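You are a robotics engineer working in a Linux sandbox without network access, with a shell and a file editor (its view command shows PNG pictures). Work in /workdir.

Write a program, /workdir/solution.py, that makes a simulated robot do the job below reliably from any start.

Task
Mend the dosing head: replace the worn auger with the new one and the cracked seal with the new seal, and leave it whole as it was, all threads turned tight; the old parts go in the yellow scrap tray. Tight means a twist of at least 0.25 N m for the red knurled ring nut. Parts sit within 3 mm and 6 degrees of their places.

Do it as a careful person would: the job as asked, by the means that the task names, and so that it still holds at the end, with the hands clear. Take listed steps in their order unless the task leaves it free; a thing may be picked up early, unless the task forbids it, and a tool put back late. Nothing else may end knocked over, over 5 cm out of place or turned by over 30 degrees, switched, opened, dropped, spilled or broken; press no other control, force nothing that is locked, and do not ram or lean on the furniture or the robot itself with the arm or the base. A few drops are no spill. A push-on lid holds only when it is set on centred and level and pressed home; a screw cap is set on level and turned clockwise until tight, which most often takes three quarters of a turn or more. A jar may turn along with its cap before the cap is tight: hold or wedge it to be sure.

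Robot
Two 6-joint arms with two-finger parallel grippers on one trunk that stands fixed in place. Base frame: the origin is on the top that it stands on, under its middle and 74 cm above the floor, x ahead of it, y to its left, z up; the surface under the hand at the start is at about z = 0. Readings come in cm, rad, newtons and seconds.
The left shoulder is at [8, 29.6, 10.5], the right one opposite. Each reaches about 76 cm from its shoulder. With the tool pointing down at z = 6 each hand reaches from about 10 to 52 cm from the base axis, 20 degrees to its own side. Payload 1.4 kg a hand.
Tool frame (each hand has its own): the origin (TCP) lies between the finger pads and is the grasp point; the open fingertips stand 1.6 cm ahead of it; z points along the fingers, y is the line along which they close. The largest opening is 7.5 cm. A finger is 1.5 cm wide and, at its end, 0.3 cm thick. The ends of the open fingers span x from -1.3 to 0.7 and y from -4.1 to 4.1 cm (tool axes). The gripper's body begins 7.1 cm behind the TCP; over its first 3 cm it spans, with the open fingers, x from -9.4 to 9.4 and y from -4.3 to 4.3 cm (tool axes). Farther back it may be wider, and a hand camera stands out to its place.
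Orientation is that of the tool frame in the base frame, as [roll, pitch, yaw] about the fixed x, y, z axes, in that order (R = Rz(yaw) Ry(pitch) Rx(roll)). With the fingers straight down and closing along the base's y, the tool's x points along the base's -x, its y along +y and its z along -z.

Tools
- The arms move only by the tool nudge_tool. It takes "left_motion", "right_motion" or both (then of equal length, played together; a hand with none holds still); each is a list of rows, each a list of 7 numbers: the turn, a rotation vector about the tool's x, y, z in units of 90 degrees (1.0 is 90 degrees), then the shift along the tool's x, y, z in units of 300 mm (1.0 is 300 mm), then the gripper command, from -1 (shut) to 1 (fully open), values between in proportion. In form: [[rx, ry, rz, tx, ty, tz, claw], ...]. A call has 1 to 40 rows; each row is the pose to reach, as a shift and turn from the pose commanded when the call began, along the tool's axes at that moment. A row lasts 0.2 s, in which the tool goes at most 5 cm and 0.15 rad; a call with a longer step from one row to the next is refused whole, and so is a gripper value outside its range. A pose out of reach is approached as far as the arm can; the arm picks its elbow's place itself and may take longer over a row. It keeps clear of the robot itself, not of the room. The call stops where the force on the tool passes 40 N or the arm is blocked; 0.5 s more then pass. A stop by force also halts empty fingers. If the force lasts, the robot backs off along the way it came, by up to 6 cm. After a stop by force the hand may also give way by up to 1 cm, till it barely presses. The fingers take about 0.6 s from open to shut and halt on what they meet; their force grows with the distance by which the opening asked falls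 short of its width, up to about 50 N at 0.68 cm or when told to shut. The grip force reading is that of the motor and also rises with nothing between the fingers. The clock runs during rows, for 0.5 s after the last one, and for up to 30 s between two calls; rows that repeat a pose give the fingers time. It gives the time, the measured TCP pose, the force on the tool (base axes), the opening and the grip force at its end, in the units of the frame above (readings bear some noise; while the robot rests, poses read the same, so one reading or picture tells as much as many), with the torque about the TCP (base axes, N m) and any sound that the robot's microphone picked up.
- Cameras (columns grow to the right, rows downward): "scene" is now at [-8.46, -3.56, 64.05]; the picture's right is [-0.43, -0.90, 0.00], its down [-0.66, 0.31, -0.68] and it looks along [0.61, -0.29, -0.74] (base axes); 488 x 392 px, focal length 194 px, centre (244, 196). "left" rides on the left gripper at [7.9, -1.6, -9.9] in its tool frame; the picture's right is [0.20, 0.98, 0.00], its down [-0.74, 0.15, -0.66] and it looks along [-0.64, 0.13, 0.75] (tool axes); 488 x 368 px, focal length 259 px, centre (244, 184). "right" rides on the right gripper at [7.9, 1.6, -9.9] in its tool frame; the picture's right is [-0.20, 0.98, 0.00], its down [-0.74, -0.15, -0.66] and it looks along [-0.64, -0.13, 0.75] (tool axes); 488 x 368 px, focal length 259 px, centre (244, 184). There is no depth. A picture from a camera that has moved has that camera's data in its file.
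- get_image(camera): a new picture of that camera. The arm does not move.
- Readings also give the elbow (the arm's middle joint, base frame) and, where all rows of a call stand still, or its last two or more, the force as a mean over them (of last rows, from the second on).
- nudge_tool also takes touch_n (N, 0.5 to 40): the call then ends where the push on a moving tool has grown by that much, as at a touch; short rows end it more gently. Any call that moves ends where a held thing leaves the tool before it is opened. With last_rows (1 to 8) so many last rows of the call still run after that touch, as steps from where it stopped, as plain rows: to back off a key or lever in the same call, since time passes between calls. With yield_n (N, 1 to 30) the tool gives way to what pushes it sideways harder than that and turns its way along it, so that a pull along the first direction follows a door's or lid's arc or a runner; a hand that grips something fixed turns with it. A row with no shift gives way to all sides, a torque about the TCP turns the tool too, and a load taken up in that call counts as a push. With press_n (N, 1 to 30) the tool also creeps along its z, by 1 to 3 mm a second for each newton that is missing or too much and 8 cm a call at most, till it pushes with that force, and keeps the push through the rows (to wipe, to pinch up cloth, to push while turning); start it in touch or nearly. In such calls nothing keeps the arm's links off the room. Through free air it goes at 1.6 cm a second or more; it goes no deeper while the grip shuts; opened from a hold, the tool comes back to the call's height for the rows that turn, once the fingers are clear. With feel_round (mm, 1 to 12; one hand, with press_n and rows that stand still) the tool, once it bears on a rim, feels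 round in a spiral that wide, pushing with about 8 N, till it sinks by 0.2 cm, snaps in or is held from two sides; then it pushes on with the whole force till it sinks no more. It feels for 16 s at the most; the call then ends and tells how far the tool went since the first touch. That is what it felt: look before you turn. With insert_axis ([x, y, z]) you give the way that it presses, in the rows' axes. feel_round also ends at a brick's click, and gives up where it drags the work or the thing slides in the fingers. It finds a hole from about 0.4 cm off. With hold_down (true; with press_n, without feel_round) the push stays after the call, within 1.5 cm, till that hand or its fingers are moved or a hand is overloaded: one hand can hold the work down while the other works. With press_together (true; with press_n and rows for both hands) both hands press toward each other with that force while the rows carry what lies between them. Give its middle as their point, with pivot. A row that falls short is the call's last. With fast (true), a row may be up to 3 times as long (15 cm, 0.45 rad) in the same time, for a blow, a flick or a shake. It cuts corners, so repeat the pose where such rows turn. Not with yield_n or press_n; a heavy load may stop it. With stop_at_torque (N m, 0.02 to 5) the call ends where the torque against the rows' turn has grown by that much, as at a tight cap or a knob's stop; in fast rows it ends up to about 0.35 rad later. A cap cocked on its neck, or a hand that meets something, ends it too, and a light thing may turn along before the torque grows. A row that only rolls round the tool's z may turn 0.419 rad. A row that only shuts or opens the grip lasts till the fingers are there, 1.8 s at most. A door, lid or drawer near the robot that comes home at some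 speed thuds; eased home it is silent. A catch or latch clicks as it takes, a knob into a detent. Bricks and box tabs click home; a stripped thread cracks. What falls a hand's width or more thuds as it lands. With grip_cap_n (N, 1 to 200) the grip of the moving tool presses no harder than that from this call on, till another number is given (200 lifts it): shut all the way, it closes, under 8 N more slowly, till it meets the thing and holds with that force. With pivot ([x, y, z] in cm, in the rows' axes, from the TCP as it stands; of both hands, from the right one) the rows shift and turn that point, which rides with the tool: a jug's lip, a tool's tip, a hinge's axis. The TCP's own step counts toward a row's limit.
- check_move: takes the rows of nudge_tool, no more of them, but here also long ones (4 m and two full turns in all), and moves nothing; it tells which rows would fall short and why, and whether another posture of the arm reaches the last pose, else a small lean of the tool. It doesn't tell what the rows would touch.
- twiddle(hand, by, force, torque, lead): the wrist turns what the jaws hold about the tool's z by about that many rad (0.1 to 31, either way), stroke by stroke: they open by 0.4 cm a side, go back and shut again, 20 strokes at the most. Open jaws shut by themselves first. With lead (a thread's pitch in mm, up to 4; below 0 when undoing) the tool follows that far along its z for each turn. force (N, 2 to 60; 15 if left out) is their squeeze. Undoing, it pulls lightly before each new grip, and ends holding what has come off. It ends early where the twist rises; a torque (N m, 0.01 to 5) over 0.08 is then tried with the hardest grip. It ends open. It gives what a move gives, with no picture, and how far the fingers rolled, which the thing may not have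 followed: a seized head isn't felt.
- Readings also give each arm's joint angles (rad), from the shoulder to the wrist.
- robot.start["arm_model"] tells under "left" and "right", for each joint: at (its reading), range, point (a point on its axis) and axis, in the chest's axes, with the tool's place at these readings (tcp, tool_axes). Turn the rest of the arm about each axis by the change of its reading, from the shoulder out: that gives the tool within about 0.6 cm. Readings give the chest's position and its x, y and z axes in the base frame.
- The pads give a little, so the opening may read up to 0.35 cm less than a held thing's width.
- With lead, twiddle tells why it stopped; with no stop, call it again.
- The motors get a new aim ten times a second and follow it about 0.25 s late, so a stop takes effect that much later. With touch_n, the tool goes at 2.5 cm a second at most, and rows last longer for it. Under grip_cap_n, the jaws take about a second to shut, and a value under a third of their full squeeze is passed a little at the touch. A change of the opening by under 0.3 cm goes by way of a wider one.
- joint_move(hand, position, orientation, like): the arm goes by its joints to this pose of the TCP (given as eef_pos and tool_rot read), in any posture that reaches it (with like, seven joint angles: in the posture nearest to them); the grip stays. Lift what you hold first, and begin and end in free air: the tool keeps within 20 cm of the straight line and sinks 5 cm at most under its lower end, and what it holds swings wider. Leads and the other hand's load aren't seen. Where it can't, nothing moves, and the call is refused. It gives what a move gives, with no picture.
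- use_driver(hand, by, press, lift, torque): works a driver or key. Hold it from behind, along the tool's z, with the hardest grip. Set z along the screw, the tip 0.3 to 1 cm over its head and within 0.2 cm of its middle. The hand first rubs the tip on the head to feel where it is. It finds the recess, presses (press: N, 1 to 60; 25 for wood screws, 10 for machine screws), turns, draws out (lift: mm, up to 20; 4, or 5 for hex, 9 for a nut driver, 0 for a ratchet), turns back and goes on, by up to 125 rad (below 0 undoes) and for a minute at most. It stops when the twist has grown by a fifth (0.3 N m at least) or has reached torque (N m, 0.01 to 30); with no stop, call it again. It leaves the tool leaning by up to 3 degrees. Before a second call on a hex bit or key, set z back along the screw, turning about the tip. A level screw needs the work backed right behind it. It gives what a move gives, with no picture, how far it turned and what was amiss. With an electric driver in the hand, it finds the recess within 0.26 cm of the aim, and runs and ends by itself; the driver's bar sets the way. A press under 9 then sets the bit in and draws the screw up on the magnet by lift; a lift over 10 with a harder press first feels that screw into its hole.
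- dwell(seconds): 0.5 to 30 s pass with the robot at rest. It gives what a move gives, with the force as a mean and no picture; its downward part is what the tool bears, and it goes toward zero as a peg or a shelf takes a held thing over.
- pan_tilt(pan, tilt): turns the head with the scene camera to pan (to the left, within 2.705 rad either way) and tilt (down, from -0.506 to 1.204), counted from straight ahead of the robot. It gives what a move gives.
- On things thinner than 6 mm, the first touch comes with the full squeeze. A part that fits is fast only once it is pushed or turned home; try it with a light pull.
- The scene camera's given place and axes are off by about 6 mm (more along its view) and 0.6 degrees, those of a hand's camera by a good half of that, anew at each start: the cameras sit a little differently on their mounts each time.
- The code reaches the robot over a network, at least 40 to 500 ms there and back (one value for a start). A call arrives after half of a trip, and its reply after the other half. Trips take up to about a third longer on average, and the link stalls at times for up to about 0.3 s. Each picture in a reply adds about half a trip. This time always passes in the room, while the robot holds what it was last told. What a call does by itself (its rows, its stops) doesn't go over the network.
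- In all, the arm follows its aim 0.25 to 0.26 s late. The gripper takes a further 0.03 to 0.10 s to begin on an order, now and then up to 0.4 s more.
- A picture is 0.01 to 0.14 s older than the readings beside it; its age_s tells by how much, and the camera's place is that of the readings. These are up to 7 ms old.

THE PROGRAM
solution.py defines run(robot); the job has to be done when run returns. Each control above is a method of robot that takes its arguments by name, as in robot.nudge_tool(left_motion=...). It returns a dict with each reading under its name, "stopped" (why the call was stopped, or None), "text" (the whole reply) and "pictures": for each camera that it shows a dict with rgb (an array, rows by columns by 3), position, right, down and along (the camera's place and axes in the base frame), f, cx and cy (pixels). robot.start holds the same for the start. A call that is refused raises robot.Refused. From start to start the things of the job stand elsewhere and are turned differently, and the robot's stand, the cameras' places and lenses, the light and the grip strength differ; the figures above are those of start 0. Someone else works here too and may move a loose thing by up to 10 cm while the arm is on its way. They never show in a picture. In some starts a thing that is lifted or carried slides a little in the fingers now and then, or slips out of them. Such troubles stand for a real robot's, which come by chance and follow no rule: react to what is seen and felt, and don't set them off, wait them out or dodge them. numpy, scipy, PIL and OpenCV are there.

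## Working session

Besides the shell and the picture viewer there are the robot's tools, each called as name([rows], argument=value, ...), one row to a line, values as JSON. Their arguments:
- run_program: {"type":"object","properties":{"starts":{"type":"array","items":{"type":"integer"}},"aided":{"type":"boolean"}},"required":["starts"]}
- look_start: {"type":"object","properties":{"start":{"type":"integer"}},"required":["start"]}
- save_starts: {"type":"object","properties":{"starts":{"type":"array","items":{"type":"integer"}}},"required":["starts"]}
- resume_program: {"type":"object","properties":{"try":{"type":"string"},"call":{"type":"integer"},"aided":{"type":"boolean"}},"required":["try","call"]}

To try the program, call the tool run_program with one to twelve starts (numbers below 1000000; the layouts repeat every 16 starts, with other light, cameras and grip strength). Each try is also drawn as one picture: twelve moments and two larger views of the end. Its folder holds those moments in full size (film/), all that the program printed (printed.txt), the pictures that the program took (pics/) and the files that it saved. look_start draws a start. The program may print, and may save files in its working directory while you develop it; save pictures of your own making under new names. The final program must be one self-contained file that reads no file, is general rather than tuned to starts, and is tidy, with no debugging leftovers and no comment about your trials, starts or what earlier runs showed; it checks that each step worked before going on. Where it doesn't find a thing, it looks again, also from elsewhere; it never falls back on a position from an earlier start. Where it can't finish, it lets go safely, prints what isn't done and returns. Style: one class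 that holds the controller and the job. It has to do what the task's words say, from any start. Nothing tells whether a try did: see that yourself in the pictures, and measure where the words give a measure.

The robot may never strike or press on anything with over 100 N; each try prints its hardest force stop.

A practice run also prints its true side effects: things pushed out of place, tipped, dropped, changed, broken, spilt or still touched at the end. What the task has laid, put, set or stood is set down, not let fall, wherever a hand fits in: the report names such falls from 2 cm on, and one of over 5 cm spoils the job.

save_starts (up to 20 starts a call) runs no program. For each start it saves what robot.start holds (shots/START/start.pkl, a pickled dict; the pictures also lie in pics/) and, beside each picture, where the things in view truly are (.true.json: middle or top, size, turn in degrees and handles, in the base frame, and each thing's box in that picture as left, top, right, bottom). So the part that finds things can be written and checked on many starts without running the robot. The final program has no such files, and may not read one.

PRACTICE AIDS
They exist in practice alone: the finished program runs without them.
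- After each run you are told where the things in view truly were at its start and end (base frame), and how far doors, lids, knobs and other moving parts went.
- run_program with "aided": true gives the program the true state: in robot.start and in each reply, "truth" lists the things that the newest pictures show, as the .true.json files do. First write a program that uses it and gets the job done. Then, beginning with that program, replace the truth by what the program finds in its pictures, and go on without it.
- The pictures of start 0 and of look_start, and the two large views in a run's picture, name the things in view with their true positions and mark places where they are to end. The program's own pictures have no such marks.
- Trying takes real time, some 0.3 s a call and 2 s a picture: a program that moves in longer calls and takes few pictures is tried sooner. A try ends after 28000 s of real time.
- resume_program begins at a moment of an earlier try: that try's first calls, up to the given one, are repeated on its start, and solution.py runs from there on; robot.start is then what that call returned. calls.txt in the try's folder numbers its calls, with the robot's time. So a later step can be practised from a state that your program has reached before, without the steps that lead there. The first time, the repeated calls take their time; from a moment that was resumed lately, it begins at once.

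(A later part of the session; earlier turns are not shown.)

View /workdir/pics/rights0.png

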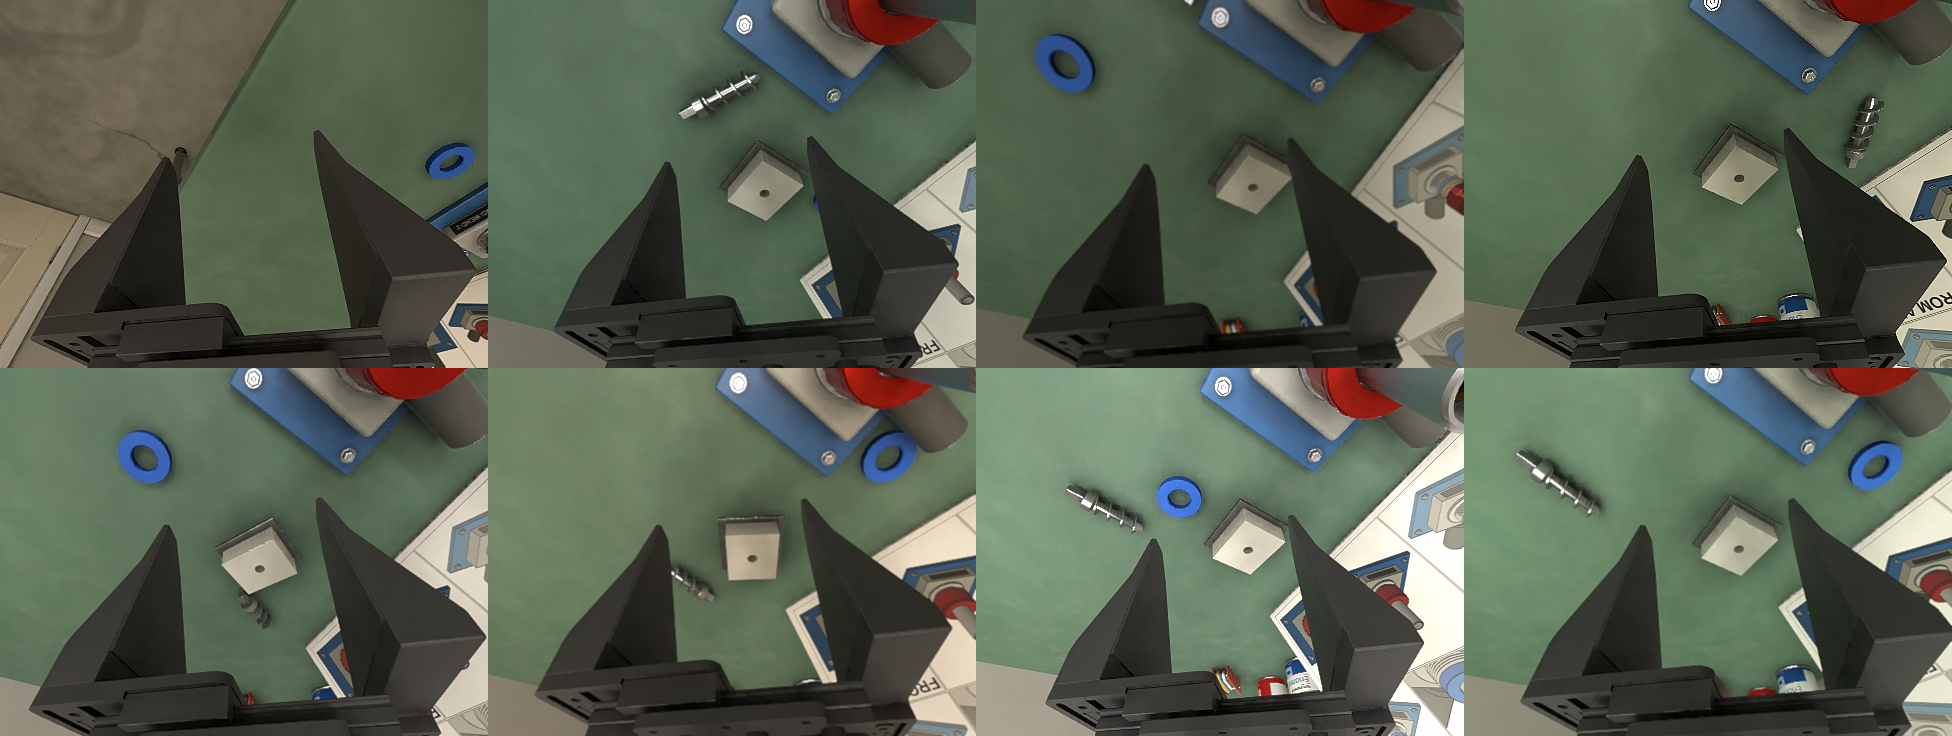

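View /workdir/pics/z.png

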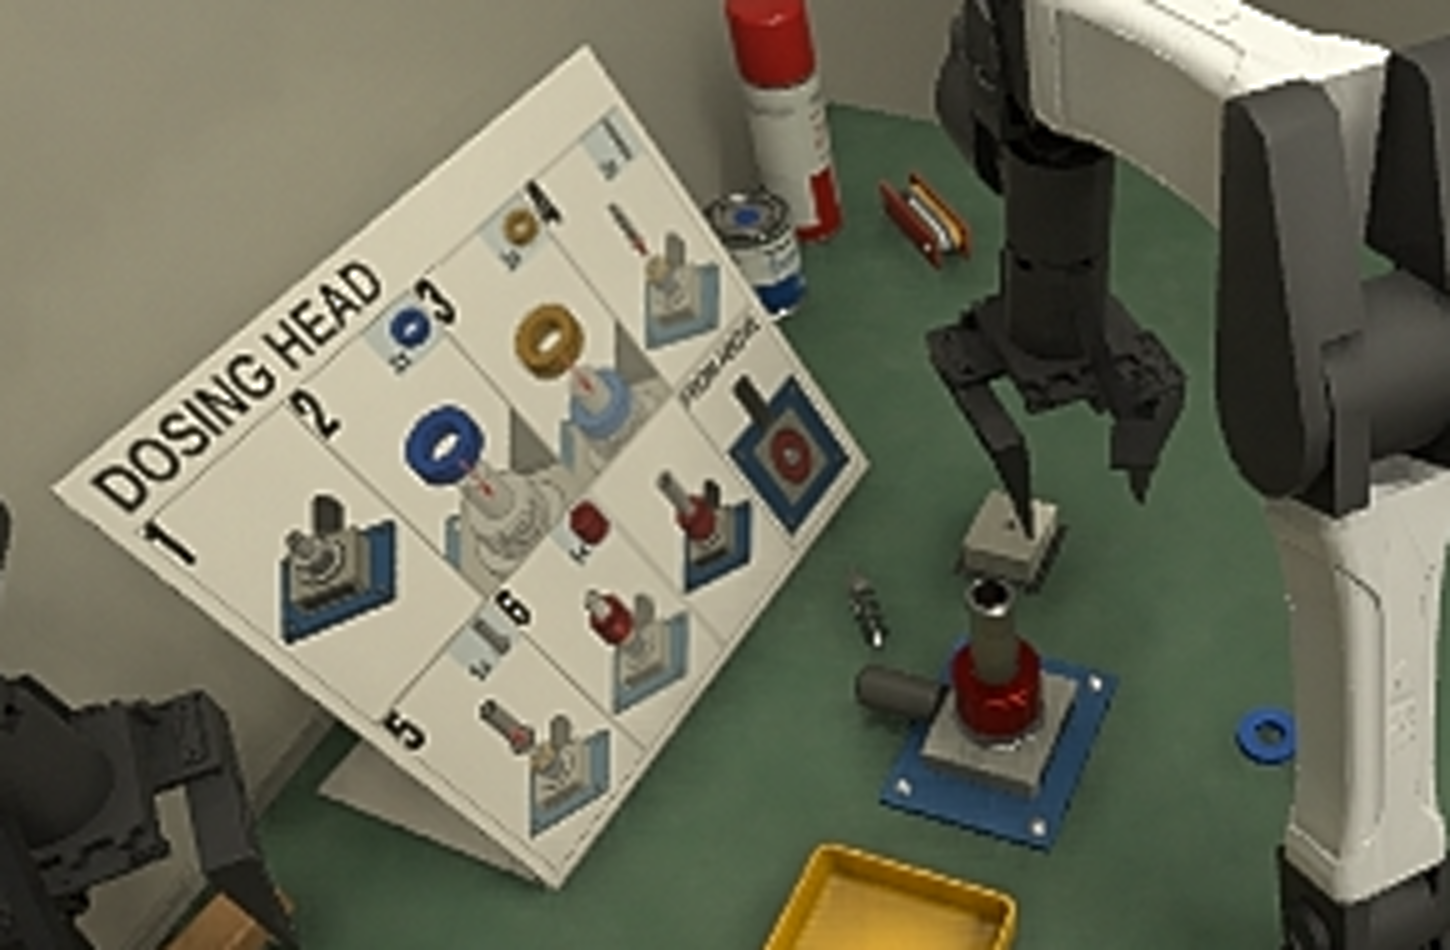

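```bash
mkdir -p /workdir/dev; cd /workdir; cat > solution.py <<'EOF'
import os, sys, pickle, time
import numpy as np
from scipy.spatial.transform import Rotation as Rot

def pose(r, h):
    return np.array(r[h+'_eef_pos'], float), Rot.from_euler('xyz', r[h+'_tool_rot']).as_matrix()

class A:
    def __init__(s, robot):
        s.robot = robot; s.r = robot.start
        s.cmd = {h: pose(s.r, h) for h in ('left', 'right')}
        s.log = []
    def move(s, h, p, R, claw=1.0, step=4.0, **kw):
        p0, R0 = s.cmd[h]
        d = R0.T @ (np.array(p, float) - p0); rv = Rot.from_matrix(R0.T @ R).as_rotvec()
        n = int(max(np.linalg.norm(d)/step, np.linalg.norm(rv)/0.12, 1) + 0.999)
        rows = [list(rv*k/n/(np.pi/2)) + list(d*k/n/30) + [claw] for k in range(1, n+1)]
        t = time.time()
        s.r = s.robot.nudge_tool(**{h+'_motion': rows}, **kw)
        s.cmd[h] = (np.array(p, float), R)
        pm, Rm = pose(s.r, h)
        print('move', h, np.round(p, 2), 'err', np.round(pm-p, 2), np.round(np.degrees(Rot.from_matrix(Rm @ R.T).as_rotvec()), 2), s.r['stopped'], list(s.r['pictures']), round(time.time()-t, 2))
        s.log.append(s.r)
        return s.r

def down(yaw, lean=0.0):
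    return Rot.from_euler('z', yaw, degrees=True).as_matrix() @ Rot.from_euler('y', -lean, degrees=True).as_matrix() @ np.diag([-1., 1, -1])

def run(robot):
    print(os.getcwd(), [m for m in dir(robot) if not m.startswith('_')])
    a = A(robot)
    print(robot.start.get('truth'))
    r = a.move('right', [39.8, -29.4, 24], down(0))
    print(r['text']); print(r.keys())
    r = robot.get_image(camera='right'); print(r['text']); a.log.append(r)
    for p, yaw, lean in [([36, -22, 26], 45, 0), ([36, -22, 26], 45, 20), ([42, -16, 22], 45, 20), ([47,-10,20], 45, 25), ([42,-16,24],45,0), ([33.6,-20.2,22],0,0), ([33.6,-20.2,17],0,0), ([36,-20.2,17],0,-30)]:
        r = a.move('right', p, down(yaw, lean))
        if 'right' not in r['pictures']:
            r = robot.get_image(camera='right'); a.log.append(r)
    pickle.dump(a.log, open('log.pkl', 'wb'))
EOF
```

```text
(no output)
```

run_program(starts=[7], aided=true)

```text
start 7: the program ran to its end; ended at 19 s after 18 calls; force stops 0; side effects: none; picture: runs/002_start7/film.png
truly, at the start (base frame, cm): new seal middle [44.6, -15.1, 0.4], turned 55.0 degrees; dosing tube middle [33.6, -20.2, 10.4], turned -45.0 degrees; new auger middle [39.9, -42.6, 1.0], turned 118.0 degrees; red knurled ring nut middle [33.6, -20.2, 6.1], turned -45.0 degrees; yellow scrap tray top [18.7, -4.6, 0.4], turned -45.0 degrees; nail brush middle [38.9, 29.0, 1.7], turned -53.0 degrees; auger holder middle [49.5, -28.3, 1.3], turned -45.0 degrees; torch middle [26.2, 38.9, 2.2], turned -31.0 degrees; leaflet middle [54.9, -2.8, 13.3], turned -44.0 degrees; yellow scrap tray middle [18.7, -4.6, 1.8], turned -45.0 degrees
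truly, at the end (base frame, cm): new seal middle [44.6, -15.1, 0.4], turned 55.0 degrees; dosing tube middle [33.6, -20.2, 10.4], turned -45.0 degrees; new auger middle [39.9, -42.6, 1.0], turned 118.0 degrees; red knurled ring nut middle [33.6, -20.2, 6.1], turned -45.0 degrees; worn auger middle [33.6, -20.2, 9.5], turned -45.0 degrees; yellow scrap tray top [18.7, -4.6, 0.4], turned -45.0 degrees; nail brush middle [38.9, 29.0, 1.7], turned -53.0 degrees; auger holder middle [49.5, -28.3, 1.3], turned -45.0 degrees; torch middle [26.2, 38.9, 2.2], turned -31.0 degrees; leaflet middle [54.9, -2.8, 13.3], turned -44.0 degrees; yellow scrap tray middle [18.7, -4.6, 1.8], turned -45.0 degrees
re': [54.9, -2.8, 13.3], 'size': [42.0, 19.3, 26.5], 'yaw': -44.0, 'tilt': 0, 'foot_top_z': [0.0, 26.5]}, {'name': 'yellow scrap tray', 'centre': [18.7, -4.6, 1.8], 'size': [17.0, 13.0, 3.5], 'yaw': -45.0, 'tilt': 0, 'foot_top_z': [0.0, 3.5]}]
move right [ 39.8 -29.4  24. ] err [ 0.29  0.01 -9.13] [ 0.78 -0.92 -0.37] None [] 0.71
time_s: 0.9
left_eef_pos: [38.8, 21.96, 13.47]
left_tool_rot: [-3.131, -0.004, 3.133]
left_wrist_force: [-0.7, -1.0, 0.3]
left_torque: [0.04, -0.01, -0.03]
left_finger_gap: 7.51
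left_finger_force: 0.0
left_joint angles: [0.209, 0.433, 0.0, 1.258, 1.452, 1.56, 0.201]
left_elbow: [18.76, 27.5, 34.62]
right_eef_pos: [40.09, -29.39, 14.87]
right_tool_rot: [3.128, 0.016, 3.135]
right_wrist_force: [-2.0, 0.4, -1.1]
right_torque: [0.01, -0.07, -0.01]
right_finger_gap: 7.51
right_finger_force: 0.1
right_joint angles: [0.009, 0.442, 0.0, 1.185, 1.497, 1.557, 0.016]
right_elbow: [19.26, -29.79, 34.45]
right hand out of reach, approached as far as the arm can: row 1 (row 1: joint 4 at its end (1 is at the shoulder); short by 1.1 cm and 0.0 rad)
right joints allow a turn about the tool's z of: [2.094, -2.094]
chest position: [0.0, -0.01, 10.49]
chest axes: [[1.0, 0.0, 0.0], [0.0, 1.0, 0.0], [0.0, 0.0, 1.0]]
head pan, tilt: [-0.218, 0.993]
dict_keys(['stopped', 'text', 'time_s', 'left_eef_pos', 'left_tool_rot', 'left_wrist_force', 'left_torque', 'left_finger_gap', 'left_finger_force', 'left_joint angles', 'left_elbow', 'right_eef_pos', 'right_tool_rot', 'right_wrist_force', 'right_torque', 'right_finger_gap', 'right_finger_force', 'right_joint angles', 'right_elbow', 'right hand out of reach, approached as far as the arm can', "right joints allow a turn about the tool's z of", 'chest position', 'chest axes', 'head pan, tilt', 'truth', 'pictures'])
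taken
move right [ 36 -22  26] err [ 1.45 -1.99 -9.91] [  1.    -0.02 -14.48] None [] 1.37
move right [ 36 -22  26] err [ 0.21 -2.35 -9.61] [ -1.44   2.52 -13.94] None [] 1.19
move right [ 42 -16  22] err [ 1.15 -3.98 -9.54] [  0.43   1.16 -12.22] None [] 0.97
move right [ 47 -10  20] err [ 2.4  -5.29 -9.34] [  0.12   1.15 -12.51] None [] 1.46
move right [ 42 -16  24] err [ 3.27 -2.22 -9.94] [  5.13  -5.25 -13.44] None [] 1.49
move right [ 33.6 -20.2  22. ] err [  2.47  -0.48 -11.2 ] [  3.33  -2.43 -10.33] None [] 1.96
move right [ 33.6 -20.2  17. ] err [ 2.63 -0.28 -9.98] [  3.85  -3.65 -12.17] None [] 1.0
move right [ 36.  -20.2  17. ] err [  2.57  -0.8  -11.  ] [  2.13 -11.   -13.47] None [] 1.51
```

```bash
cd /workdir; ls -R runs/002_start7 | head -60; cat runs/002_start7/calls.txt; head -c 600 runs/002_start7/printed.txt
```

```text
runs/002_start7:
calls.txt
film
film.png
log.pkl
pics
printed.txt
solution.py

runs/002_start7/film:
00_0s.png
01_0s.png
02_6s.png
03_6s.png
04_6s.png
05_11s.png
06_11s.png
07_18s.png
08_18s.png
09_18s.png
10_19s.png
11_19s.png

runs/002_start7/pics:
000_left.json
000_left.png
000_right.json
000_right.png
000_scene.json
000_scene.png
002_right.json
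002_right.png
004_right.json
004_right.png
007_right.json
007_right.png
009_right.json
009_right.png
011_right.json
011_right.png
014_right.json
014_right.png
016_right.json
016_right.png
018_right.json
018_right.png
021_right.json
021_right.png
1 0.9 s nudge_tool
2 1.2 s get_image
3 3.4 s nudge_tool
4 3.8 s get_image
5 5.3 s nudge_tool
6 5.7 s get_image
7 7.2 s nudge_tool
8 7.5 s get_image
9 9.1 s nudge_tool
10 9.5 s get_image
11 11.3 s nudge_tool
12 11.6 s get_image
13 13.9 s nudge_tool
14 14.3 s get_image
15 15.7 s nudge_tool
16 16.0 s get_image
17 18.0 s nudge_tool
18 18.4 s get_image
/workdir/runs/002_start7 ['Refused', 'start']
[{'name': 'new seal', 'centre': [44.6, -15.1, 0.4], 'size': [4.1, 4.1, 0.8], 'yaw': 55.0, 'tilt': 0, 'foot_top_z': [0.0, 0.8]}, {'name': 'dosing tube', 'centre': [33.6, -20.2, 10.4], 'size': [4.1, 4.1, 7.2], 'yaw': -45.0, 'tilt': 0, 'foot_top_z': [6.8, 14.0]}, {'name': 'new auger', 'centre': [39.9, -42.6, 1.0], 'size': [1.9, 1.9, 7.6], 'yaw': 118.0, 'tilt': 90, 'foot_top_z': [0.0, 1.9]}, {'name': 'red knurled ring nut', 'centre': [33.6, -20.2, 6.1], 'size': [5.7, 5.7, 3.4], 'yaw': -45.0, 'tilt': 0, 'foot_top_z': [4.4, 7.8]}, {'name': 'yellow scrap 
```

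View /workdir/runs/002_start7/film.png

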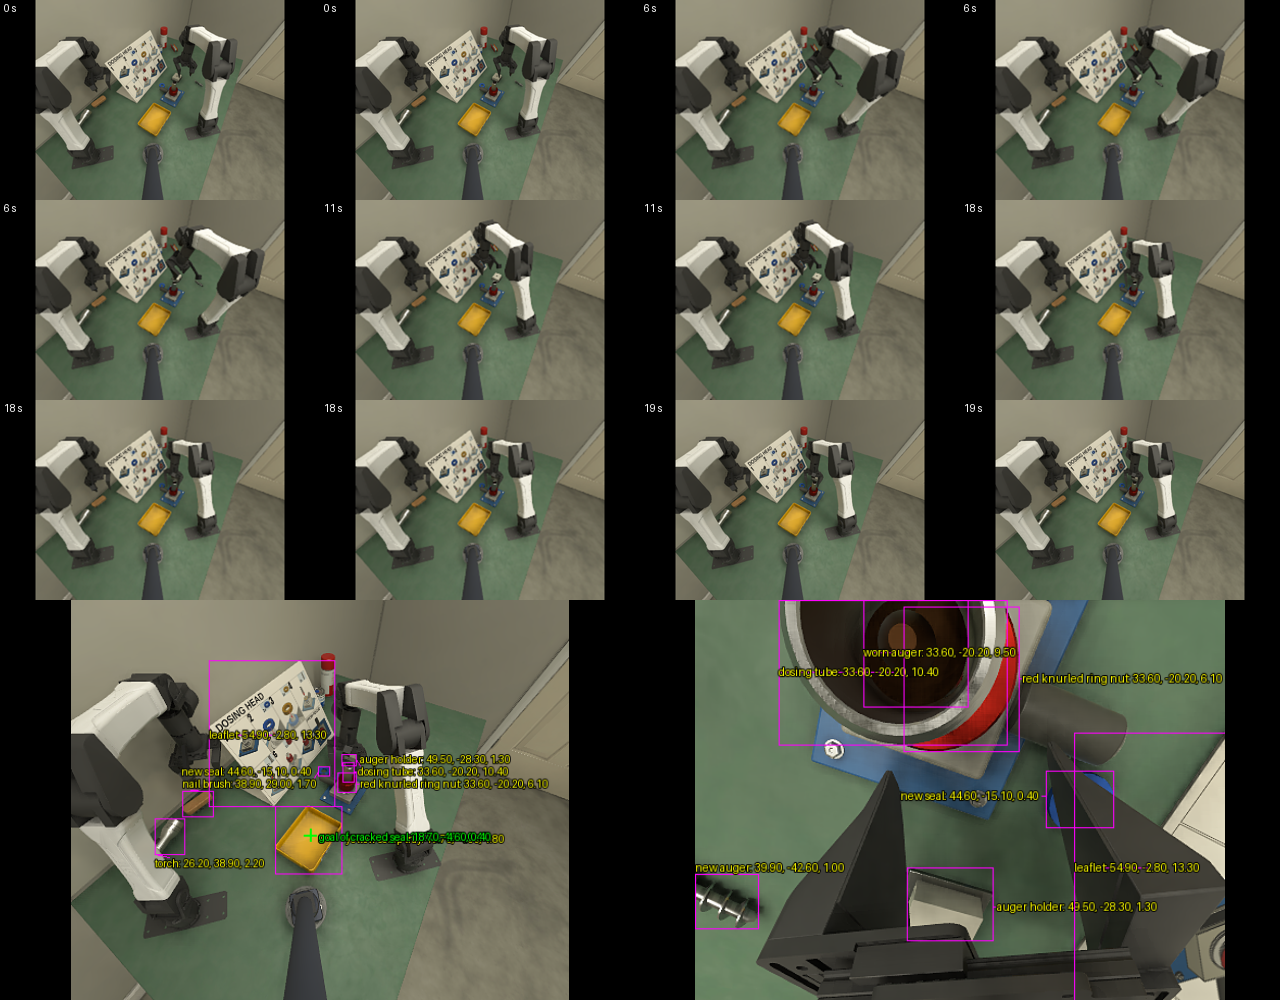

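```bash
cd /workdir; cat > dev/kin.py <<'EOF'
import numpy as np, pickle
from scipy.spatial.transform import Rotation as Rot
class Arm:
    def __init__(s, start, h):
        m = start['arm_model'][h]
        s.idx=[0,1,3,4,5,6]
        s.at=np.array(m['at'])[s.idx]; s.rng=np.array(m['range'])[s.idx]
        c=np.array(start['chest position'])
        s.pt=np.array(m['point'])[s.idx]+c; s.ax=np.array(m['axis'])[s.idx]; s.ax/=np.linalg.norm(s.ax,axis=1)[:,None]
        s.tcp=np.array(m['tcp'])+c; s.R=np.array(m['tool_axes']).T
    def fk(s,q,full=False):
        R=np.eye(3); t=np.zeros(3); P=[];Ax=[]
        for i in range(6):
            P.append(R@s.pt[i]+t); Ax.append(R@s.ax[i])
            Ri=Rot.from_rotvec(s.ax[i]*(q[i]-s.at[i])).as_matrix()
            t=t+R@(s.pt[i]-Ri@s.pt[i]); R=R@Ri
        if full: return R@s.tcp+t,R@s.R,np.array(P),np.array(Ax)
        return R@s.tcp+t,R@s.R
    def ik(s,p,R,q=None,lim=True):
        q=s.at.copy() if q is None else q.copy()
        for it in range(100):
            pp,RR,P,Ax=s.fk(q,True)
            e=np.r_[p-pp,20*Rot.from_matrix(R@RR.T).as_rotvec()]
            if np.linalg.norm(e)<1e-3: break
            J=np.vstack([np.cross(Ax,pp-P).T,20*Ax.T])
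            dq=np.linalg.solve(J.T@J+0.5*np.eye(6),J.T@e)
            dq*=min(1,0.3/np.abs(dq).max())
            q=q+dq
            if lim: q=np.clip(q,s.rng[:,0],s.rng[:,1])
        return q,np.linalg.norm(e)
def down(yaw, lean=0.0):
    return Rot.from_euler('z', yaw, degrees=True).as_matrix() @ Rot.from_euler('y', -lean, degrees=True).as_matrix() @ np.diag([-1., 1, -1])
EOF
cd dev; python3 -c "
from kin import *
log=pickle.load(open('../runs/002_start7/log.pkl','rb'))
st=pickle.load(open('../shots/7/start.pkl','rb'))
a=Arm(st,'right')
for r in log[::2]:
    q=np.array(r['right_joint angles'])[a.idx]
    p,R=a.fk(q); Rm=Rot.from_euler('xyz',r['right_tool_rot']).as_matrix()
    print(np.round(p-r['right_eef_pos'],2),np.round(np.degrees(Rot.from_matrix(R@Rm.T).as_rotvec()),2),q)
for lean in [0,3,5,8,10,15,20,30,45,60,90]:
  out=[]
  for rad in [15,20,25,29.3,34.8,40,45,50,55,60]:
    zs=[]
    q=None
    for z in np.arange(1,40,0.5):
        qq,e=a.ik(np.array([6+rad,-30,z]),down(0,lean),q)
        if e<0.01: zs.append(z); q=qq
    out.append((rad,(min(zs),max(zs)) if zs else None))
  print(lean,' '.join(f'{r}:{z[0]}-{z[1]}' if z else f'{r}:-' for r,z in out))
"
cd ..; python3 -c "
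import cv2, numpy as np,glob
ims=[cv2.imread(f) for f in sorted(glob.glob('runs/002_start7/pics/*_right.png'))[1:]]
rows=[np.hstack(ims[r*3:r*3+3]) for r in range(3)]
cv2.imwrite('pics/z.png',np.vstack(rows))
"
```

```text
[ 0.02 -0.01 -0.  ] [ 0.02 -0.08 -0.02] [0.009 0.442 1.185 1.497 1.557 0.016]
[ 0.01 -0.03 -0.  ] [-0.03 -0.02  0.03] [ 0.222  0.36   1.253  1.522  1.555 -0.311]
[ 0.   -0.03 -0.01] [-0.09  0.03  0.05] [ 0.173  0.045  1.614  1.206  1.459 -0.353]
[-0.02 -0.05 -0.  ] [-0.09  0.01 -0.09] [ 0.244  0.298  1.477  1.051  1.449 -0.304]
[-0.01 -0.02 -0.05] [0.09 0.06 0.03] [ 0.305  0.517  1.257  0.962  1.45  -0.234]
[-0.    0.03  0.04] [ 0.08 -0.02  0.03] [ 0.3    0.658  0.867  1.496  1.525 -0.248]
[-0.01 -0.02 -0.03] [-0.03  0.03 -0.01] [0.223 0.262 1.592 1.23  1.529 0.405]
[ 0.05 -0.04 -0.02] [-0.07  0.   -0.04] [0.223 0.264 1.738 1.058 1.529 0.438]
[ 0.02 -0.02 -0.01] [ 0.11 -0.03 -0.01] [0.141 0.717 1.218 1.503 1.396 0.335]
0 15:1.0-16.5 20:1.0-17.5 25:1.0-17.5 29.3:1.0-17.0 34.8:1.0-14.5 40:1.0-11.0 45:1.0-5.0 50:- 55:- 60:-
3 15:1.0-17.5 20:1.0-18.5 25:1.0-19.0 29.3:1.0-18.0 34.8:1.0-16.0 40:1.0-13.0 45:1.0-7.5 50:- 55:- 60:-
5 15:1.0-18.0 20:1.0-19.5 25:1.0-19.5 29.3:1.0-19.0 34.8:1.0-17.0 40:1.0-14.0 45:1.0-9.0 50:- 55:- 60:-
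8 15:1.0-19.0 20:1.0-20.5 25:1.0-21.0 29.3:1.0-20.5 34.8:1.0-19.0 40:1.0-16.0 45:1.0-11.5 50:1.0-2.0 55:- 60:-
10 15:1.0-19.5 20:1.0-21.0 25:1.0-21.5 29.3:1.0-21.5 34.8:1.0-20.0 40:1.0-17.0 45:1.0-12.5 50:1.0-4.5 55:- 60:-
15 15:1.0-21.0 20:1.0-23.0 25:1.0-23.5 29.3:1.0-23.5 34.8:1.0-22.5 40:1.0-20.0 45:1.0-16.0 50:1.0-9.5 55:- 60:-
20 15:1.0-22.5 20:1.0-24.5 25:1.0-25.5 29.3:1.0-26.0 34.8:1.0-25.0 40:1.0-22.5 45:1.0-19.0 50:1.0-13.5 55:1.0-2.5 60:-
30 15:1.0-26.5 20:1.0-29.0 25:1.0-30.0 29.3:1.0-30.5 34.8:1.0-30.0 40:1.0-28.0 45:1.0-25.0 50:1.0-20.0 55:1.0-13.0 60:1.0-1.0
45 15:1.0-33.0 20:1.0-36.0 25:1.0-37.0 29.3:1.0-37.5 34.8:1.0-37.0 40:1.0-35.5 45:1.0-33.0 50:1.0-29.0 55:1.0-24.0 60:1.0-17.0
60 15:10.0-39.5 20:3.5-39.5 25:2.0-39.5 29.3:1.0-39.5 34.8:1.0-39.5 40:1.0-39.5 45:1.0-39.5 50:1.0-37.0 55:1.0-33.0 60:1.0-28.0
90 15:27.5-39.5 20:22.0-39.5 25:15.0-39.5 29.3:14.0-39.5 34.8:8.5-39.5 40:7.5-39.5 45:5.5-39.5 50:2.0-39.5 55:1.0-39.5 60:1.0-39.5
```

View /workdir/pics/z.png

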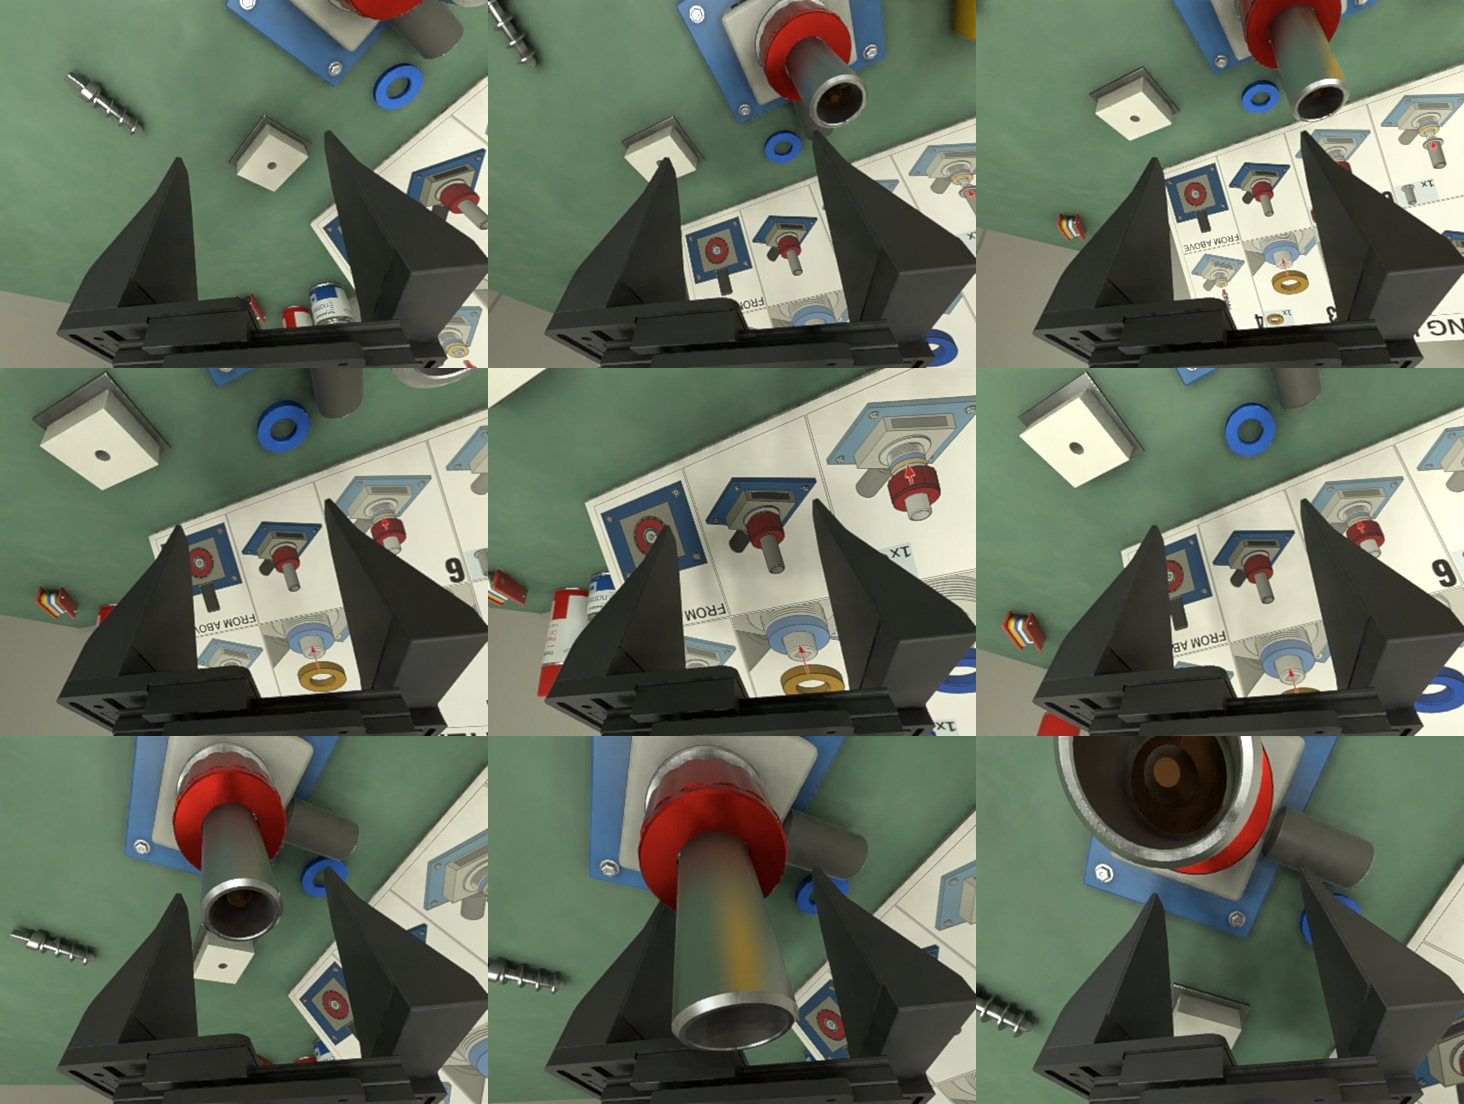

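```bash
cd /workdir; cat > dev/ctl.py <<'EOF'
import pickle, time, numpy as np
from kin import *
np.set_printoptions(precision=2, suppress=True, linewidth=160)
def pose(r, h):
    return np.array(r[h+'_eef_pos'], float), Rot.from_euler('xyz', r[h+'_tool_rot']).as_matrix()
def rv(R): return Rot.from_matrix(R).as_rotvec()
def rm(v): return Rot.from_rotvec(v).as_matrix()
def ori(az, lean, roll=0):
    return down(az, lean) @ Rot.from_euler('z', roll, degrees=True).as_matrix()
class Ctl:
    def __init__(s, robot, state=None):
        s.robot = robot; s.r = robot.start; s.log = []; s.n = 0
        if state:
            s.__dict__.update(pickle.load(open(state, 'rb')))
        else:
            s.arm = {h: Arm(s.r, h) for h in ('left', 'right')}
            s.cmd = {h: pose(s.r, h) for h in ('left', 'right')}
            s.claw = {'left': 1.0, 'right': 1.0}
            s.log.append(('start', {}, s.r, dict(s.cmd)))
    def save(s):
        pickle.dump({k: getattr(s, k) for k in ('arm', 'cmd', 'claw', 'n')}, open(f'state{s.n}.pkl', 'wb'))
        print('saved at call', s.n)
    def dump(s): pickle.dump(s.log, open('log.pkl', 'wb'))
    def call(s, name, **kw):
        r = getattr(s.robot, name)(**kw); s.n += 1
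        if 'right_eef_pos' in r: s.r = r
        s.log.append((name, kw, r, dict(s.cmd)))
        return r
    def q(s, h): return np.array(s.r[h+'_joint angles'])[[0,1,3,4,5,6]]
    def extra(s, r):
        std = ('time_s','left_','right_','chest','head pan', 'right joints allow', 'left joints allow')
        return ' | '.join(l for l in r['text'].split('\n') if not l.startswith(std))
    def path(s, h, poses, claw=None, step=3.0, astep=0.1, hold=0, quiet=False, **kw):
        if claw is None: claw = s.claw[h]
        s.claw[h] = claw
        p0, R0 = s.cmd[h]; pa, Ra = p0, R0; rows = []; q = s.q(h)
        for p, R in poses:
            p = np.array(p, float); w = rv(Ra.T @ R)
            n = int(max(np.linalg.norm(p-pa)/step, np.linalg.norm(w)/astep, 1) + 0.999)
            for k in range(1, n+1):
                pk, Rk = pa+(p-pa)*k/n, Ra @ rm(w*k/n)
                q, e = s.arm[h].ik(pk, Rk, q)
                if e > 0.05: raise RuntimeError(f'unreachable {pk} {e} {q}')
                rows.append(list(rv(R0.T @ Rk)/(np.pi/2)) + list(R0.T @ (pk-p0)/30) + [claw])
            pa, Ra = p, R
        rows += [rows[-1]]*hold
        s.cmd[h] = (pa, Ra)
        r = s.call('nudge_tool', **{h+'_motion': rows}, **kw)
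        pm, Rm = pose(r, h)
        if not quiet: print(s.n, h, pa, 'err', pm-pa, np.degrees(rv(Rm @ Ra.T)), 'F', r[h+'_wrist_force'], 'gap', r[h+'_finger_gap'], r[h+'_finger_force'], r['stopped'], s.extra(r))
        if r['stopped']: s.cmd[h] = (pm, Rm)
        return r
    def move(s, h, p, R=None, **kw):
        return s.path(h, [(p, s.cmd[h][1] if R is None else R)], **kw)
    def rel(s, h, d, **kw):
        return s.move(h, s.cmd[h][0]+np.array(d, float), **kw)
    def grip(s, h, claw, **kw):
        return s.move(h, s.cmd[h][0], claw=claw, **kw)
    def pic(s, h):
        return s.call('get_image', camera=h)
    def truth(s, *names):
        for t in s.r.get('truth', []):
            if 'centre' in t and any(n in t['name'] for n in names): print('   T', t['name'], t['centre'], t['yaw'], t['tilt'], t['size'])
EOF
cat > solution.py <<'EOF'
import sys; sys.path.insert(0, '/workdir/dev')
from ctl import *
def run(robot):
    c = Ctl(robot)
    try:
        H = np.array([33.6, -20.2, 0])
        c.move('right', [38, -30, 18.5], ori(0, 12))
        def at(dr, dt, z, az, lean, roll=0):
            a = np.radians(19.5); e = np.array([np.cos(a), np.sin(a), 0]); t = np.array([-e[1], e[0], 0])
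            c.move('right', H+dr*e+dt*t+[0, 0, z], ori(19.5+az, lean, roll), hold=1)
            r = c.pic('right'); print(r['text'][:100], list(r.keys())) if c.n < 4 else None
        at(2, 0, 18.5, 0, 10); at(-4, 0, 17.2, 0, 0); at(-4, 0, 17.2, 40, 0); at(-2, 3, 17.2, 80, 0); at(-4, 0, 17.2, 0, 0); at(-4, 0, 17.2, -40, 0); at(-2, -3, 17.2, -80, 0)
        at(-4, 0, 17.2, 0, 0); at(-8, 0, 17.2, 0, 20); at(-10, 0, 14, 0, 30); at(-8, 0, 10, 0, 30); at(-8, 0, 10, 0, 45); at(-8, 0, 18, 0, 30); at(0, 0, 22, 0, 20); at(4, 0, 22, 0, 20)
        at(2, 2, 22, 25, 35); at(0, 2, 26, 25, 45)
        at(0, -8, 20, 0, 20)
        c.move('right', [41, -42.6, 10], ori(-20, 0)); c.pic('right')
        c.move('right', [43.5, -44, 4], ori(28, 0)); c.pic('right')
        c.move('right', [45, -43.5, 3], ori(28, -10)); c.pic('right')
        c.grip('right', 0); c.pic('right')
        c.grip('right', -0.5); c.pic('right')
        c.grip('right', -1); c.pic('right')
    finally:
        c.dump()
EOF
cat > dev/sheet.py <<'EOF'
import sys, glob, cv2, numpy as np
# sheet.py rundir cam cols scale [first last] [rot]
d, cam, cols, sc = sys.argv[1], sys.argv[2], int(sys.argv[3]), float(sys.argv[4])
fs = sorted(glob.glob(f'/workdir/runs/{d}*/pics/*_{cam}.png'))
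if len(sys.argv) > 5: fs = eval('fs['+sys.argv[5]+']') if ':' in sys.argv[5] else [fs[int(i)] for i in sys.argv[5].split(',')]
ims = []
for f in fs:
    im = cv2.imread(f)
    if cam != 'scene': im = im[::-1, ::-1]
    im = cv2.resize(im, None, fx=sc, fy=sc, interpolation=cv2.INTER_CUBIC if sc > 1 else cv2.INTER_AREA)
    cv2.putText(im, f.split('/')[-1][:3], (4, 16), 0, 0.55, (0, 255, 255), 1); ims.append(im)
while len(ims) % cols: ims.append(ims[0]*0)
cv2.imwrite('/workdir/pics/z.png', np.vstack([np.hstack(ims[i:i+cols]) for i in range(0, len(ims), cols)]))
EOF
```

```text
(no output)
```

run_program(starts=[7], aided=true)

```text
start 7: the program ran to its end; ended at 63 s after 49 calls; force stops 0; side effects: none; picture: runs/003_start7/film.png
truly, at the start (base frame, cm): new seal middle [44.6, -15.1, 0.4], turned 55.0 degrees; dosing tube middle [33.6, -20.2, 10.4], turned -45.0 degrees; new auger middle [39.9, -42.6, 1.0], turned 118.0 degrees; red knurled ring nut middle [33.6, -20.2, 6.1], turned -45.0 degrees; yellow scrap tray top [18.7, -4.6, 0.4], turned -45.0 degrees; nail brush middle [38.9, 29.0, 1.7], turned -53.0 degrees; auger holder middle [49.5, -28.3, 1.3], turned -45.0 degrees; torch middle [26.2, 38.9, 2.2], turned -31.0 degrees; leaflet middle [54.9, -2.8, 13.3], turned -44.0 degrees; yellow scrap tray middle [18.7, -4.6, 1.8], turned -45.0 degrees
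truly, at the end (base frame, cm): new seal middle [44.6, -15.1, 0.4], turned 55.0 degrees; dosing tube middle [33.6, -20.2, 10.4], turned -45.0 degrees; new auger middle [37.0, -43.8, 1.0], turned -135.0 degrees; red knurled ring nut middle [33.6, -20.2, 6.1], turned -45.0 degrees; yellow scrap tray top [18.7, -4.6, 0.4], turned -45.0 degrees; nail brush middle [38.9, 29.0, 1.7], turned -53.0 degrees; auger holder middle [49.5, -28.3, 1.3], turned -45.0 degrees; torch middle [26.2, 38.9, 2.2], turned -31.0 degrees; leaflet middle [54.9, -2.8, 13.3], turned -44.0 degrees; yellow scrap tray middle [18.7, -4.6, 1.8], turned -45.0 degrees
.71 -18.04  17.2 ] err [ 0.11  0.1  -0.19] [ 0.5   0.17 -1.49] F [1.2, 0.1, 0.4] gap 7.51 0.1 None 
10 right [ 29.83 -21.54  17.2 ] err [ 0.09  0.23 -0.06] [ 0.45 -0.14  1.39] F [-0.2, 0.5, 0.1] gap 7.51 0.0 None 
12 right [ 29.83 -21.54  17.2 ] err [ 0.24  0.25 -0.12] [0.41 0.03 1.39] F [2.5, 0.5, 0.9] gap 7.51 0.1 None 
14 right [ 32.72 -23.7   17.2 ] err [ 0.05  0.12 -0.13] [0.29 0.07 1.39] F [0.4, 0.0, 0.7] gap 7.51 0.0 None 
16 right [ 29.83 -21.54  17.2 ] err [ 0.11  0.08 -0.02] [ 0.49 -0.26 -1.47] F [-0.5, -0.1, -0.3] gap 7.51 0.1 None 
18 right [ 26.06 -22.87  17.2 ] err [-0.18  0.04  0.11] [ 0.42  0.88 -0.66] F [0.5, 0.9, 1.6] gap 7.51 0.2 None 
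20 right [ 24.17 -23.54  14.  ] err [-0.33  0.03  0.08] [ 0.31  1.17 -0.52] F [0.3, 0.5, 2.1] gap 7.51 0.0 None 
22 right [ 26.06 -22.87  10.  ] err [-0.25  0.05  0.36] [ 0.57  0.42 -0.51] F [-0.5, 0.2, 0.7] gap 7.51 0.0 None 
24 right [ 26.06 -22.87  10.  ] err [-0.14  0.11  0.24] [-1.66  6.85 -0.19] F [0.6, 1.3, 1.0] gap 7.51 0.0 None right hand out of reach, approached as far as the arm can: row 3 (row 3: the arm would meet the robot's body; short by 0.0 cm and 0.105 rad)
26 right [ 26.06 -22.87  18.  ] err [ 0.84  0.37 -0.44] [-1.39  5.32 -0.28] F [-2.0, 0.5, -2.7] gap 7.51 0.1 None 
28 right [ 33.6 -20.2  22. ] err [ 1.26  0.48 -1.05] [-1.35  4.94 -0.27] F [-3.0, -0.9, -1.8] gap 7.51 0.1 None 
30 right [ 37.37 -18.86  22.  ] err [ 1.16  0.49 -1.42] [-1.43  5.33 -0.26] F [-2.1, -1.2, -2.9] gap 7.51 0.1 None 
32 right [ 34.82 -17.65  22.  ] err [ 1.24  0.34 -1.35] [-3.08  7.07 -1.24] F [2.6, 0.9, 2.1] gap 7.51 0.0 None 
34 right [ 32.93 -18.31  26.  ] err [ 1.48  0.51 -0.96] [-2.77  6.62 -0.46] F [0.3, 0.1, 1.9] gap 7.51 0.1 None 
36 right [ 36.27 -27.74  20.  ] err [ 0.84  0.7  -1.04] [-1.51  5.19  1.21] F [-2.7, -0.7, -2.7] gap 7.51 0.0 None 
38 right [ 41.  -42.6  10. ] err [-0.05  0.23 -0.7 ] [-1.58  5.06  0.89] F [-5.0, 1.3, -0.8] gap 7.51 0.0 None 
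40 right [ 43.5 -44.    4. ] err [-0.75 -0.32  0.14] [-2.11  4.65 -2.59] F [0.0, -1.2, 1.6] gap 7.51 0.1 None 
42 right [ 45.  -43.5   3. ] err [-0.23 -0.24 -1.02] [-1.    3.33  0.76] F [-3.2, 1.4, -0.4] gap 7.51 0.0 None 
44 right [ 45.  -43.5   3. ] err [-0.7  -0.25 -0.79] [-1.43  4.98  0.27] F [-4.3, 1.1, -0.7] gap 3.69 0.1 None 
46 right [ 45.  -43.5   3. ] err [-0.7  -0.26 -0.78] [-1.65  4.93  0.2 ] F [-1.2, -0.1, 0.0] gap 1.88 0.0 None 
48 right [ 45.  -43.5   3. ] err [-0.69 -0.3  -0.79] [-1.65  4.93  0.09] F [-3.6, 1.2, -0.3] gap 0.0 43.2 None
```

```bash
cd /workdir; python3 dev/sheet.py 003 right 4 0.9 1,2,3,4,7,9,10,11,12,13,14,15,16,17,19,20
```

```text
(no output)
```

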